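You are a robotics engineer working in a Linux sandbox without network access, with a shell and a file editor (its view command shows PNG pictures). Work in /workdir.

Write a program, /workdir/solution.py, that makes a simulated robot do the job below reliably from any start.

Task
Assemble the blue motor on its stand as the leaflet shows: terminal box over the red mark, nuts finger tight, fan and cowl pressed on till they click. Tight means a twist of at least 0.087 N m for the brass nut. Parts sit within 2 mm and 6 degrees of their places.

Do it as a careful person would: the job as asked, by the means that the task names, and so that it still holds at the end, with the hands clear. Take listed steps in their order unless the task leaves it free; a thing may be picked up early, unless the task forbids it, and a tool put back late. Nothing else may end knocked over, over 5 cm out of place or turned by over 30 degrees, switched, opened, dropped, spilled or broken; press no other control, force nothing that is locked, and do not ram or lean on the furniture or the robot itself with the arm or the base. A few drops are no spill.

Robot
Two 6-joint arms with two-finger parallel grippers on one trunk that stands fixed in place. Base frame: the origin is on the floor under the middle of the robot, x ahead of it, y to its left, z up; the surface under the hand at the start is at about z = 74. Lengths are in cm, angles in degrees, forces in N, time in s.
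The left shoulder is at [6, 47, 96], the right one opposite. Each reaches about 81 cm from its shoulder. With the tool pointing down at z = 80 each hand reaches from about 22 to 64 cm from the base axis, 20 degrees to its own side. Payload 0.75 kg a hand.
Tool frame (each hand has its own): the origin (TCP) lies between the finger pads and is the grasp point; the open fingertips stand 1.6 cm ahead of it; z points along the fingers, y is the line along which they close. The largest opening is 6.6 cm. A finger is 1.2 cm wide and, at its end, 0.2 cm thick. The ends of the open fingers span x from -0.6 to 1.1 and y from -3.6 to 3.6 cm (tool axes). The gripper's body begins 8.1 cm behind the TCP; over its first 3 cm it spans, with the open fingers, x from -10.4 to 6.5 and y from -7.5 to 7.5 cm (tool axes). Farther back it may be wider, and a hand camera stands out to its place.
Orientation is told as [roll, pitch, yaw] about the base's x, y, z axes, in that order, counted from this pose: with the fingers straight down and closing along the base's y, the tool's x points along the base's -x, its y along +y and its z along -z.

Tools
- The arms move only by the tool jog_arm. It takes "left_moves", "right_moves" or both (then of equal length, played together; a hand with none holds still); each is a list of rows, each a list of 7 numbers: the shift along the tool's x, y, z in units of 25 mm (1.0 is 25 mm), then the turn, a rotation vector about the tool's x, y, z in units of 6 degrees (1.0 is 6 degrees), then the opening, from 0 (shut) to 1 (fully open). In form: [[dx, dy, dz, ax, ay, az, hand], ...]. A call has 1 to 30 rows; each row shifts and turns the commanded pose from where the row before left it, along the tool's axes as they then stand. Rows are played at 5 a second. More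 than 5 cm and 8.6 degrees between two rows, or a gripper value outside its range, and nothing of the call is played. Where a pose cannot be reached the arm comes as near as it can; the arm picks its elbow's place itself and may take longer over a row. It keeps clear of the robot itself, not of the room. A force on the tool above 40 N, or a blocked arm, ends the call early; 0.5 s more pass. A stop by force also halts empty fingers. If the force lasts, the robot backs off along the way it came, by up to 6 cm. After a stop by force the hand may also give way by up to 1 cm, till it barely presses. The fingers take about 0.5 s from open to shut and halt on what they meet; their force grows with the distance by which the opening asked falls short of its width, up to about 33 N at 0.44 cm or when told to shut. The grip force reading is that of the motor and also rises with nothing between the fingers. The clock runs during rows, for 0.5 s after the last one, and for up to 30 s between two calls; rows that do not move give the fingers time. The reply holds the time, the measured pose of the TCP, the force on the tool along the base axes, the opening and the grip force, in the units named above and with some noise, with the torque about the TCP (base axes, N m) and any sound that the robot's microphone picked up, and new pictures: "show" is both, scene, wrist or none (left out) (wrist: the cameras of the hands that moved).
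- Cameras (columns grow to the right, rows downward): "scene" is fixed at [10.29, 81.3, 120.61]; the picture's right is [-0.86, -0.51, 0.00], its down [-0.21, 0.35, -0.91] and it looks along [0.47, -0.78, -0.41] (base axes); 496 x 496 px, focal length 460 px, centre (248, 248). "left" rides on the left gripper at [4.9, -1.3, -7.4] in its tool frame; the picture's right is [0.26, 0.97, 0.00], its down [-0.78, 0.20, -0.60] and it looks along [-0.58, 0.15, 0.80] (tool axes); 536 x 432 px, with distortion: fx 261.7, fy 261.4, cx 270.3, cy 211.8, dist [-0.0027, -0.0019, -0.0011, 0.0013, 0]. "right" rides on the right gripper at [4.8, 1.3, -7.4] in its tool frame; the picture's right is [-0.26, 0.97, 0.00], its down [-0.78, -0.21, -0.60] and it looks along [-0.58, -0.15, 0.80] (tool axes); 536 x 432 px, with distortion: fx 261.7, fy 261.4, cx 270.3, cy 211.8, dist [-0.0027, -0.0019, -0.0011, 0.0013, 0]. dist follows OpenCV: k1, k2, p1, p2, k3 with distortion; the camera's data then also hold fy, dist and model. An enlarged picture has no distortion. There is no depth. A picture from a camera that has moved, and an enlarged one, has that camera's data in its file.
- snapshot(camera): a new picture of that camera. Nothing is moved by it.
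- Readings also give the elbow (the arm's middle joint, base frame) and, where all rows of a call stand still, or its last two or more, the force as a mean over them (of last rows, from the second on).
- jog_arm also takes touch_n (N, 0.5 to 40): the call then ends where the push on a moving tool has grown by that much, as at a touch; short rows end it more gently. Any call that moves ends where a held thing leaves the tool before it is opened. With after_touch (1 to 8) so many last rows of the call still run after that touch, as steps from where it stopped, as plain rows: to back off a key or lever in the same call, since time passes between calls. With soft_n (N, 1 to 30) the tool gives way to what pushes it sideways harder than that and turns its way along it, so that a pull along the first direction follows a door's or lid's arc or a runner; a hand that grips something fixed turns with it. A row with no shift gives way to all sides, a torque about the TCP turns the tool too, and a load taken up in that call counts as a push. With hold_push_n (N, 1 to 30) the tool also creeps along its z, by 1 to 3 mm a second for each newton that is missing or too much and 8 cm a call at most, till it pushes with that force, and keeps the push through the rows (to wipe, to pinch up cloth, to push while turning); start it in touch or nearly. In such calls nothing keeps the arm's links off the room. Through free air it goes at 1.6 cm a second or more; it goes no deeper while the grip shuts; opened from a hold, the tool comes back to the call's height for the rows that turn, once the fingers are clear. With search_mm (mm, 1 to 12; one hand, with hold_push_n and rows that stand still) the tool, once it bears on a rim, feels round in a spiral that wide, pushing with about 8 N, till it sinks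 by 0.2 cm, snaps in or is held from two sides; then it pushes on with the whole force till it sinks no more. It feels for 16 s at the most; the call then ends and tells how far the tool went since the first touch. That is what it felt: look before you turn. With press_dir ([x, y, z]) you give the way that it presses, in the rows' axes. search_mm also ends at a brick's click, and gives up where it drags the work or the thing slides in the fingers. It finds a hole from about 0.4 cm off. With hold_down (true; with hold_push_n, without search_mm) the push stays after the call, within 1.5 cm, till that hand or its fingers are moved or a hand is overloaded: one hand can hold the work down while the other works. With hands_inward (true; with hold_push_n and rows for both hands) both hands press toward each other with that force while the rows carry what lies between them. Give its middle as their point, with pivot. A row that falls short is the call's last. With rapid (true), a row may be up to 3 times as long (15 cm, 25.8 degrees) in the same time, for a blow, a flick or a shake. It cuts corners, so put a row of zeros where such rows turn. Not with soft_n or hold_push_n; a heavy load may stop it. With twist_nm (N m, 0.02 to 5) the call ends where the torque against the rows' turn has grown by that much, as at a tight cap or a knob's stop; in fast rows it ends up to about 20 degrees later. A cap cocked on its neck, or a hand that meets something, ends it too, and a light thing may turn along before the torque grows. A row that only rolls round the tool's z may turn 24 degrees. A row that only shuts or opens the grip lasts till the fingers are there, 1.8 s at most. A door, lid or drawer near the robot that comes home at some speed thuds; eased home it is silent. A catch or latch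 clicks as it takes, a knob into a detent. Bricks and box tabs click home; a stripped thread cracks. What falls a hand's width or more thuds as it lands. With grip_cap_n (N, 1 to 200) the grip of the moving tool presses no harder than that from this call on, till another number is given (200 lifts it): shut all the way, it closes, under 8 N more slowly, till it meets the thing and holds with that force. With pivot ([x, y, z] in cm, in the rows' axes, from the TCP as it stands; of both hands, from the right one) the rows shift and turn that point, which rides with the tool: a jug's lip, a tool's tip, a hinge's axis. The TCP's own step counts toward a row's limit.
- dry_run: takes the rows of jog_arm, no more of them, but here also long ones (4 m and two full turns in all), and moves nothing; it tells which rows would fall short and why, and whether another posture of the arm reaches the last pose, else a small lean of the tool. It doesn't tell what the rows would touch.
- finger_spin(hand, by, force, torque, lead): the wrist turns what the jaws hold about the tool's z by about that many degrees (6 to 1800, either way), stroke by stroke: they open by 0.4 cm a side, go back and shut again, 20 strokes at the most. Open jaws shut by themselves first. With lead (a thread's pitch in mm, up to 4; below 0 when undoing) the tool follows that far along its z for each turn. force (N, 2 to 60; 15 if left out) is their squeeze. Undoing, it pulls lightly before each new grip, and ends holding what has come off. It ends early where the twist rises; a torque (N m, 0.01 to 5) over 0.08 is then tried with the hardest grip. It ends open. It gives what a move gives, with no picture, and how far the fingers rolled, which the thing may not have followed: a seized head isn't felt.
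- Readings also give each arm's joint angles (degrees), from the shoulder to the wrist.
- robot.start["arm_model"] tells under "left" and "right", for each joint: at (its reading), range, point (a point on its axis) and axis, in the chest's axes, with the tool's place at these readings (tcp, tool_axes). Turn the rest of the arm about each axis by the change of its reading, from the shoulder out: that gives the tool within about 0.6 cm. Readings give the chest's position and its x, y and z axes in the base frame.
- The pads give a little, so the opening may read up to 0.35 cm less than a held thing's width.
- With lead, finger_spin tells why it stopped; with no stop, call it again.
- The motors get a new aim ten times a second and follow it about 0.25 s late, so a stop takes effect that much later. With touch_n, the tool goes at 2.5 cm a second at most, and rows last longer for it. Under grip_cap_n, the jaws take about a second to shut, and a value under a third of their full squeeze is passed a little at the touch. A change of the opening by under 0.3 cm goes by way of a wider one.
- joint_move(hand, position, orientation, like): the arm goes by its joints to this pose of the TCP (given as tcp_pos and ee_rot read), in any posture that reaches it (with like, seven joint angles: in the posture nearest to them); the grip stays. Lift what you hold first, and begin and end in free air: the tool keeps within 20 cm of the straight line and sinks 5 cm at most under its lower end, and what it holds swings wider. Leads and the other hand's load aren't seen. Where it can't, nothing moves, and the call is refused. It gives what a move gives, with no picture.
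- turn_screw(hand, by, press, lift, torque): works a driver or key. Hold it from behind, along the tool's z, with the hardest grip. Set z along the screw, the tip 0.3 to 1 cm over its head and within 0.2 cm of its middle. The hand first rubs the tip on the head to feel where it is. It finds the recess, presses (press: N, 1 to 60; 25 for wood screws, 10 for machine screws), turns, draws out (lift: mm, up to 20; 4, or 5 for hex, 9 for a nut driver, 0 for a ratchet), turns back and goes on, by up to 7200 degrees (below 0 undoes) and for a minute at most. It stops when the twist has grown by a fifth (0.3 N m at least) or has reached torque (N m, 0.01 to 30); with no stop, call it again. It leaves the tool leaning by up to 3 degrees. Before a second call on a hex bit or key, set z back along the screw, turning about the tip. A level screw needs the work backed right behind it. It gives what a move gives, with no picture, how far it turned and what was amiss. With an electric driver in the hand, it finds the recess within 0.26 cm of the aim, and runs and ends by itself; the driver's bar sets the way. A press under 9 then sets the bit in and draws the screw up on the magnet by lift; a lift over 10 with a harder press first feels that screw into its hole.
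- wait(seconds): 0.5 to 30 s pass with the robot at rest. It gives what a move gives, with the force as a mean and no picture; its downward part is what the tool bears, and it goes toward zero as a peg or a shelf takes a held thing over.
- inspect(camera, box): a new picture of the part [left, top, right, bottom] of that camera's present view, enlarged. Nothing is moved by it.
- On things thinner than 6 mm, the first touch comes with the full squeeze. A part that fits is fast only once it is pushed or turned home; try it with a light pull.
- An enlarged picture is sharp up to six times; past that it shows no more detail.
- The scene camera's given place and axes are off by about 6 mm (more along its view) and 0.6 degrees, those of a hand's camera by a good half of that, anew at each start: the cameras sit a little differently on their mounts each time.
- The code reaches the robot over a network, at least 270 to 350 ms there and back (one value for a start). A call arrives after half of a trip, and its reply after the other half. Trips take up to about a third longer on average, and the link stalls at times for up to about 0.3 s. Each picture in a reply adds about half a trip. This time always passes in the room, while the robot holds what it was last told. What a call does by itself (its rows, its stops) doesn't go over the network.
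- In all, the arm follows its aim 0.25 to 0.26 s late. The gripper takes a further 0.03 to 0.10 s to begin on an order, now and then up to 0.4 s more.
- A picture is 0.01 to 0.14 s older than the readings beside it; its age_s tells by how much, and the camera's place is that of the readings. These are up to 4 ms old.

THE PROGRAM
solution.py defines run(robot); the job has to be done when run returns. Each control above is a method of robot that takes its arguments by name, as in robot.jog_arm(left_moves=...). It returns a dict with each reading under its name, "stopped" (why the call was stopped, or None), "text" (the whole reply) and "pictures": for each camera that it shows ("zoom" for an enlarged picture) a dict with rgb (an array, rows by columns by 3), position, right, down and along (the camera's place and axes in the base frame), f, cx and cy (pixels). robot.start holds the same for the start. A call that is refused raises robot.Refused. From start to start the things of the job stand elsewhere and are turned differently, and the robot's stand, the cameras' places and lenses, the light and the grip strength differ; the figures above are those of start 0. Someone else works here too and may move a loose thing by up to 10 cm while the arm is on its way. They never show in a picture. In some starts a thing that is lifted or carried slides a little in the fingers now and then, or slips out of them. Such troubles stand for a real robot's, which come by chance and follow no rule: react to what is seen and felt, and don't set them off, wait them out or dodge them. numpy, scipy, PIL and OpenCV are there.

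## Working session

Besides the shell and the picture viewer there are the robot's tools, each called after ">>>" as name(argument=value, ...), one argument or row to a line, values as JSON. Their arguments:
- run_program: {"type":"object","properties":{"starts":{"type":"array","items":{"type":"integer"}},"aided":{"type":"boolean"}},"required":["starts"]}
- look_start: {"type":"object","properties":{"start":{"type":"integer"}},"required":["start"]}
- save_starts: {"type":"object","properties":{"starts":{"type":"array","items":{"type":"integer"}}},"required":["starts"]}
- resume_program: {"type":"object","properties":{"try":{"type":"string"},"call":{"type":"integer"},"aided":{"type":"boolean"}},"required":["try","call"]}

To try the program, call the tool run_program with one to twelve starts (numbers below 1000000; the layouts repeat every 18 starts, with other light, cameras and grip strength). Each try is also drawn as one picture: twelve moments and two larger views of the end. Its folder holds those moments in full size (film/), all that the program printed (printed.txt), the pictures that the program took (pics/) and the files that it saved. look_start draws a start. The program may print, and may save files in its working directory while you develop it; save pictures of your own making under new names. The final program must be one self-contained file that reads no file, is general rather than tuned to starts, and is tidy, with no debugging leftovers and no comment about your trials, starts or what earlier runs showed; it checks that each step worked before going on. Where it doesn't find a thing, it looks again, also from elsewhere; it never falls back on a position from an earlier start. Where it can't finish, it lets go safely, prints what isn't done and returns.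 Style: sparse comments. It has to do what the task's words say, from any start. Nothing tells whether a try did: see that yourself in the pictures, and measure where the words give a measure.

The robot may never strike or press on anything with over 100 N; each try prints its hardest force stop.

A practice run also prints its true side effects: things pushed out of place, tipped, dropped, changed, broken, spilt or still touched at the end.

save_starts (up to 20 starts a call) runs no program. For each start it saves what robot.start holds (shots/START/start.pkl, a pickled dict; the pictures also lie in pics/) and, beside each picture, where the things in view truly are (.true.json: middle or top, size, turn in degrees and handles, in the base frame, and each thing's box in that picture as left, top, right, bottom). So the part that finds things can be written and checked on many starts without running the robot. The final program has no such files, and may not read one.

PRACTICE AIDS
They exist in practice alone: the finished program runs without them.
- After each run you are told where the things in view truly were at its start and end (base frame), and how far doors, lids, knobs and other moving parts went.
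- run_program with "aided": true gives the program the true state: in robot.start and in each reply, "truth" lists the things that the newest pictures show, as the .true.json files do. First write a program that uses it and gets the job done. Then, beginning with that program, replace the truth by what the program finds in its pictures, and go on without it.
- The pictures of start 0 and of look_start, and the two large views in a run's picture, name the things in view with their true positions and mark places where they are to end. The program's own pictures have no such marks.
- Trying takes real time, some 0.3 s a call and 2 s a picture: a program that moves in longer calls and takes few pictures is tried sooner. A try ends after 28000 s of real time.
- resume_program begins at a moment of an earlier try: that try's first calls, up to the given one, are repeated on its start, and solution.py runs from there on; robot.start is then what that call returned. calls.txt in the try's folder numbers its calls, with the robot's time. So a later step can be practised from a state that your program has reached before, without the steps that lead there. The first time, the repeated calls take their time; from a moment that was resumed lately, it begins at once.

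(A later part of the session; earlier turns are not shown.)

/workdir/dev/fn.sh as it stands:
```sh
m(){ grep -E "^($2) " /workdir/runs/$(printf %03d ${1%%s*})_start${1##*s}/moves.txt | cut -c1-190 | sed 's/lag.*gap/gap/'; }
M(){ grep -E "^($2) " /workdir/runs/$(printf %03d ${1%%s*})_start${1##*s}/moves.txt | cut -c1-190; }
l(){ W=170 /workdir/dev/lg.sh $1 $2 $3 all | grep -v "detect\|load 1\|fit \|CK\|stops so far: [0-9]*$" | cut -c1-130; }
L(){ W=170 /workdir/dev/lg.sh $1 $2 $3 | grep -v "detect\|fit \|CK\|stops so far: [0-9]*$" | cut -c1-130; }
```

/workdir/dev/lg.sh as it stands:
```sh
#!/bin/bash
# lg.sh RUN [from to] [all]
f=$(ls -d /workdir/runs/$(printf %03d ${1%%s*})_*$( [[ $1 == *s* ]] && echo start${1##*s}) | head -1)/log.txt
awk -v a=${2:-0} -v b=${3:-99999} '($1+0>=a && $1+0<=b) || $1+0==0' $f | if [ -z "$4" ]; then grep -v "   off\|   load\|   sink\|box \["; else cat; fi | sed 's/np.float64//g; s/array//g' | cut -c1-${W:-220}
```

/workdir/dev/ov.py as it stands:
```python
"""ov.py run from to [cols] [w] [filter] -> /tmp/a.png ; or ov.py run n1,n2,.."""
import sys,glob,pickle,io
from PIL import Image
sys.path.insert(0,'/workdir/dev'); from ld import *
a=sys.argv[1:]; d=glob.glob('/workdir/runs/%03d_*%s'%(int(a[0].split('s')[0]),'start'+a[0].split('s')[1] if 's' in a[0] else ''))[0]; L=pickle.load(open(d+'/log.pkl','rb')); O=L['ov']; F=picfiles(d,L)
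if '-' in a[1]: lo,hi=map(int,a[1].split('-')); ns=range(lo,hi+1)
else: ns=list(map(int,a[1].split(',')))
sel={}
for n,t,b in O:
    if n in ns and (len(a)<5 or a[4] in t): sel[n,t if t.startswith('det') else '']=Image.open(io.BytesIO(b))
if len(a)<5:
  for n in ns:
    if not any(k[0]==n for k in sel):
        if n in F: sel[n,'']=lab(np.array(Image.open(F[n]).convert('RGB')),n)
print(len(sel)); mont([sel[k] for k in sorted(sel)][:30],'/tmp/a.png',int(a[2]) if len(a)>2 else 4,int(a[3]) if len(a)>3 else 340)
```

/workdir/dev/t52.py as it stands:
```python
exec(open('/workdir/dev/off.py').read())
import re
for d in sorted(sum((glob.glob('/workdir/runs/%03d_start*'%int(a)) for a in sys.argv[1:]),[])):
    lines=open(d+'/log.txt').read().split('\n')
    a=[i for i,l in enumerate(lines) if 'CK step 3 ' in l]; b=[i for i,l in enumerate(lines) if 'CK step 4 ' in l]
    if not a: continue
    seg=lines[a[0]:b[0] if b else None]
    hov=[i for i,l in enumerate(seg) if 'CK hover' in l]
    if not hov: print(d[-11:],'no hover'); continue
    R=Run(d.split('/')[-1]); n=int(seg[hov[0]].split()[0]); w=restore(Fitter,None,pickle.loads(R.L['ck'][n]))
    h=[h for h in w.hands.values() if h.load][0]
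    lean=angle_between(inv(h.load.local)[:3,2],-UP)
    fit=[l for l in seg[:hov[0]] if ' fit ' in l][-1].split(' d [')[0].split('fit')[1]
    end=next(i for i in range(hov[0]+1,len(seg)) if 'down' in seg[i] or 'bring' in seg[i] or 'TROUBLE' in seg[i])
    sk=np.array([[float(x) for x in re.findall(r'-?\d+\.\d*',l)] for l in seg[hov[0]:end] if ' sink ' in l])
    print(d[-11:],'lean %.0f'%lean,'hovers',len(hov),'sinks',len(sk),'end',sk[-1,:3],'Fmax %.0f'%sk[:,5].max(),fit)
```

```bash
cd /workdir && . dev/fn.sh; W=200 dev/lg.sh 53s98 184 191 all | grep -v "load 1" | cut -c1-150; python dev/ov.py 53s98 184,186,191 3 330; cp /tmp/a.png /tmp/b.png;  W=200 dev/lg.sh 53s91 199 215 all | grep -v "load 1" | cut -c1-150;  M 53s91 "19[6-9]|20[0-9]" | cut -c1-175; python dev/t52.py 53 | cut -c1-200
```

```text
184    load 0 0 0.70 0.60 0.59
184   fit right stator 0.70/0.61 d [ 0.18  0.1  -0.23  0.84 -0.51  0.75]
184 taken [-0.17 -0.01  0.3  -1.03 -1.02 -1.49] [ -1.4  -2.2 -12.2]
184 bring 5.34 0
186    load 0 0 0.69 0.60 0.60
186   fit right stator 0.69/0.61 stand 0.87/0.07 d [ 0.03 -0.01 -0.08  0.13  0.03  0.  ]
186    off [ 0.73 -0.43  0.39] [ 1.39 -1.52  0.39] -11.80
187    off [ 1.3  -0.45  0.21] [ 2.26 -2.59  0.92] -12.20
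188    off [ 1.84 -0.42 -0.1 ] [ 3.3  -3.46  1.53] -11.20
189    off [ 0.1  -0.18 -0.6 ] [ 2.41 -2.86  1.41] -12.10
190   ! jog_arm stops so far: 1, the hardest at 40 N / stopped in row 4 (right hand): the force on the tool passed its limit at 40 N (the readings are
191    load 0 0 0.29 0.60 0.61
191   fit right stator 0.65/0.65 stand 0.60/0.17 rotor 0.31/0.05 d [ 0.15  0.   -0.08 -1.21 -1.77 -0.3 ]
191 bring inf None
191 TROUBLE the stator sits badly in the fingers
3
199    load 0 0 0.36 0.58 0.72
199   fit right stator 0.69/0.74 d [ 0.25  0.41 -0.35  3.28 -0.06  2.18]
199 taken [-0.9   0.1   0.59 -2.28 -9.13 -1.9 ] [  1.6   1.  -15.7]
199 bring 3.85 0
202    load 0 0 0.70 0.95 0.75
202   fit right stator 0.70/0.75 stand 0.65/0.28 rotor 0.53/0.05 d [-0.05 -0.   -0.01 -0.05  0.13 -0.02]
202    off [ 0.56 -0.37 -0.71] [ 0.47 -1.09  0.11] -9.50
203    off [-0.12 -0.27 -1.33] [-0.03 -0.11 -0.14] -10.10
204    off [0.25 0.03 0.64] [ 0.98 -0.71 -0.16] -8.10
205    load 0 0 0.71 0.96 0.75
205   fit right stator 0.71/0.75 stand 0.68/0.27 rotor 0.62/0.05 d [-0.   -0.01  0.   -0.02  0.   -0.  ]
205    off [ 0.33  0.17 -0.21] [ 1.07 -0.84 -0.12] -8.10
206    off [-0.07 -0.01 -0.2 ] [ 0.39 -0.32 -0.22] -6.10
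207    off [ 0.17 -0.12  0.86] [ 0.89 -0.61 -0.34] -7.90
208    off [ 0.52 -0.04  0.56] [ 1.37 -1.2  -0.17] -13.50
209    off [0.97 0.14 0.06] [ 1.96 -1.8   0.42] -13.50
210    off [-0.1  -0.25 -0.75] [ 0.78 -1.19 -0.01] -12.05
211    off [-0.03 -0.19 -0.36] [ 1.15 -1.19 -0.12] -7.00
212    off [ 0.03 -0.18  0.26] [ 1.4  -1.31 -0.47] -7.30
212 === CK hover real 468 cpu 54 clock 417.60
212    sink [ 0.16 -0.08 -0.29] [13.  19.5 -7.3]
213    sink [0.06 0.06 0.11] [10.  15.9 -8.1]
213    sink [ 0.06  0.06 -6.84] [10.  15.9 -8.1]
214    sink [ 0.15  0.1  -5.63] [15.  24.7 -4.3]
215   ! jog_arm stops so far: 1, the hardest at 40 N / stopped in row 5 (right hand): the force on the tool passed its limit at 40 N (the readings are
196 r rows 3 tcp [ 48.46 -21.58  79.58] lag [-0.09 -0.28 -0.91 -0.16  0.16  0.29] q [ 32.  31. 101.  -5.  29.  -8.] gap 5.40 F [-6. -4.  1.] M [ 0.11 -0.14  0.02] 
197 r rows 1 tcp [ 48.43 -21.57  79.56] lag [-0.12 -0.36 -0.73 -0.23 -0.2  -0.89] q [ 32.  31. 101.  -5.  29.  -6.] gap 4.22 F [-8. -4.  2.] M [ 0.2  -0.18 -0.09] 
198 r rows 7 tcp [ 48.25 -21.79  81.94] lag [-0.05 -3.41 -1.14  0.3  -0.54 -1.24] q [ 32.  28. 100.  -5.  33.  -6.] gap 4.16 F [  2.   1. -16.] M [0.31 0.01 0.01] 
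201 r rows 38 tcp [39.73  3.05 93.95] lag [-0.18 -0.66 -2.7  -0.28  0.38 -0.56] q [ 56.  47.  39.  -1.  81. -32.] gap 4.16 F [ -7. -11. -10.] M [-0.02  0.37 -0.02] 
203 r rows 5 tcp [40.16  3.37 94.49] lag [-0.2  -1.1  -2.01 -0.45 -0.   -0.5 ] q [ 56.  49.  36.  -1.  82. -32.] gap 4.16 F [ -6.  -9. -10.] M [-0.04  0.5  -0.02] 
204 r rows 6 tcp [40.25  2.99 92.56] lag [-0.15 -2.9  -1.47 -0.38  0.1  -0.52] q [ 56.  49.  40.  -1.  79. -32.] gap 4.16 F [ 7. 12. -8.] M [-0.03  0.48  0.03] 
206 r rows 3 tcp [40.35  3.21 92.53] lag [ 0.01 -1.98 -1.69 -0.43  0.14 -0.31] q [ 56.  49.  40.  -1.  78. -32.] gap 4.16 F [ 6. 10. -6.] M [-0.05  0.52 -0.01] 
207 r rows 3 tcp [40.16  3.12 91.48] lag [-0.13 -2.92 -1.68 -0.39  0.47 -0.4 ] q [ 56.  49.  42.  -1.  77. -32.] gap 4.14 F [12. 19. -8.] M [ 0.03  0.41 -0.04] 
208 r rows 4 tcp [40.09  2.85 91.82] lag [ 0.25 -2.42 -2.36 -0.06  0.57 -0.25] q [ 56.  49.  41.  -1.  78. -32.] gap 4.12 F [ -2.  -4. -14.] M [0.26 0.14 0.07] 
209 r rows 4 tcp [40.05  2.48 92.36] lag [ 0.28 -2.34 -2.12  0.06  0.12 -0.62] q [ 56.  49.  40.  -1.  80. -32.] gap 4.09 F [ -3.  -7. -14.] M [ 0.18  0.23 -0.02] 
53_start101 lean 23 hovers 1 sinks 11 end [ 0.11 -0.07  0.04] Fmax -4  left stator 0.66/0.74 stand 0.79/0.21 rotor 0.43/0.18
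53_start102 lean 20 hovers 1 sinks 13 end [ 0.03  0.09 -0.07] Fmax 4  left stator 0.55/0.73 stand 0.46/0.23 rotor 0.07/0.26
53_start103 lean 26 hovers 1 sinks 12 end [-0.05  0.01 -0.07] Fmax -4  left stator 0.62/0.67 stand 0.80/0.16 rotor 0.47/0.14
53_start105 lean 19 hovers 1 sinks 13 end [ 0.01  0.   -0.06] Fmax 1  left stator 0.73/0.66 stand 0.76/0.19 rotor 0.24/0.09
53_start107 no hover
53_start108 no hover
053_start90 no hover
053_start91 lean 13 hovers 1 sinks 9 end [ 0.68 -1.01 -3.54] Fmax 12  right stator 0.71/0.75 stand 0.68/0.27 rotor 0.62/0.05
053_start92 lean 18 hovers 1 sinks 14 end [-0.03  0.06  0.06] Fmax 4  left stator 0.53/0.67 stand 0.29/0.19 rotor 0.04/0.28
053_start96 lean 19 hovers 1 sinks 12 end [ 0.15 -0.08 -0.02] Fmax -4  left stator 0.74/0.67 stand 0.81/0.21 rotor 0.36/0.16
053_start98 no hover
```

```bash
cd /workdir && for d in runs/04[6-9]_* runs/05[0-3]_start*; do [ -f $d/log.txt ] && awk -v d=${d##*/} '/ plan /{k=$3; h=substr($5,1,1); ln=$6} / gap .* for 2.60/{if(!b)b=$3} k=="stator" && / gap /{g=$3} k=="stator" && / taken /{s=$0; gsub(/[\[\]]/," ",s); split(s,a," "); printf "\n%s %s%d gap %.2f sw %s tw %s F %s", d,h,ln,g-b,a[7],a[8],a[11]} k=="stator" && /TROUBLE/{printf " | %s %s %s",$5,$6,$7}' $d/log.txt; done | sed 's/_start/s/' | cut -c1-110; echo
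```

```text
046s5 l19 gap 1.77 sw -0.43 tw 1.58 F -16.3 | has been turned | missed the stator | is no longer | has been tu
047s24 l19 gap 1.79 sw -0.4 tw 0.64 F -14.2
047s26 r30 gap 1.86 sw -24.57 tw -3.47 F -11.4 | sits badly in | has been turned | is no longer | has been tur
048s37 r19 gap 1.72 sw -2.73 tw -1.23 F -10.1 | is no longer
048s38 l19 gap 1.73 sw -0.57 tw 2.6 F -15.9
048s39 r19 gap 1.72 sw -1.18 tw -0.98 F -16.6 | is no longer | is no longer | is no longer | is no longer | is
048s42 l19 gap 1.74 sw -0.79 tw 0.06 F -15.4 | is no longer | is no longer | is no longer | is no longer | is 
048s44 r30 gap 1.77 sw 0.17 tw -0.51 F -12.9 | is not seen | arm does not | arm does not | arm does not | arm 
048s45 r19 gap 1.75 sw 0.22 tw -0.37 F -17.1 | is not seen | is not seen | arm does not | is no longer | arm d
048s46 r19 gap 1.77 sw -0.78 tw -1.43 F -15.7 | is no longer
048s49 l25 gap 1.70 sw 0.22 tw 0.15 F -16.4 | is not seen
048s49 l19 gap 1.72 sw 1.18 tw 2.48 F -16.6 | is no longer | is no longer | is no longer | is no longer | is n
051s55 r19 gap 1.79 sw -2.97 tw -0.96 F -17.
051s56 l19 gap 1.75 sw -1.4 tw 3.02 F -15.8
051s59 l19 gap 1.66 sw -0.48 tw 1.09 F -15.6
051s61 r36 gap 1.75 sw 0.17 tw -0.9 F -10.9
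051s62 r30 gap 1.74 sw -0.99 tw -1.64 F -12.
051s66 r42 gap 1.75 sw 4.64 tw -1.47 F -11. | has slipped  | was not found | was not found
051s68 r19 gap 1.65 sw -1.13 tw -1.95 F -15.1 | has slipped 
051s69 r42 gap 1.77 sw -3.64 tw 0.48 F -10.6
051s71 l19 gap 1.67 sw -0.8 tw 1.08 F -16.4
052s73 r19 gap 1.72 sw -1.1 tw -0.85 F -16.1
052s74 l19 gap 1.76 sw -0.84 tw 2.58 F -15.1
052s76 l19 gap 1.75 sw -0.34 tw 1.22 F -15.8
052s77 l19 gap 1.76 sw 2.46 tw 0.43 F -15.9
052s78 l19 gap 1.66 sw -0.42 tw 0.37 F -16.5
052s79 l19 gap 1.62 sw -0.86 tw 1.44 F -15.1
052s81 r19 gap 1.75 sw -1.69 tw -1.19 F -15.5
052s83 l25 gap 1.75 sw -1.48 tw -2.07 F -11.5
052s84 l25 gap 1.68 sw -0.45 tw 1.03 F -15.1
052s89 l19 gap 1.77 sw -0.48 tw 2.09 F -15.9
053s101 l19 gap 1.78 sw 2.48 tw 0.59 F -16.4
053s102 l19 gap 1.77 sw -0.81 tw 1.4 F -15.7
053s103 l25 gap 1.78 sw 0.83 tw 1.65 F -16.1
053s105 l19 gap 1.74 sw -0.81 tw 0.19 F -15.5
053s107 l19 gap 1.76 sw -0.85 tw 0.92 F -14.7 | has slipped  | was not found | was not found
053s91 r19 gap 1.78 sw -9.13 tw -1.9 F -15.7 | is not seen | arm does not | arm does not | arm does not | has 
053s92 l19 gap 1.75 sw -1.38 tw 2.57 F -15.2 | is no longer
053s96 l19 gap 1.74 sw -0.53 tw 2.93 F -15.6
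053s98 r30 gap 1.67 sw -1.02 tw -1.49 F -12.2 | sits badly in | has slipped  | was not found
```

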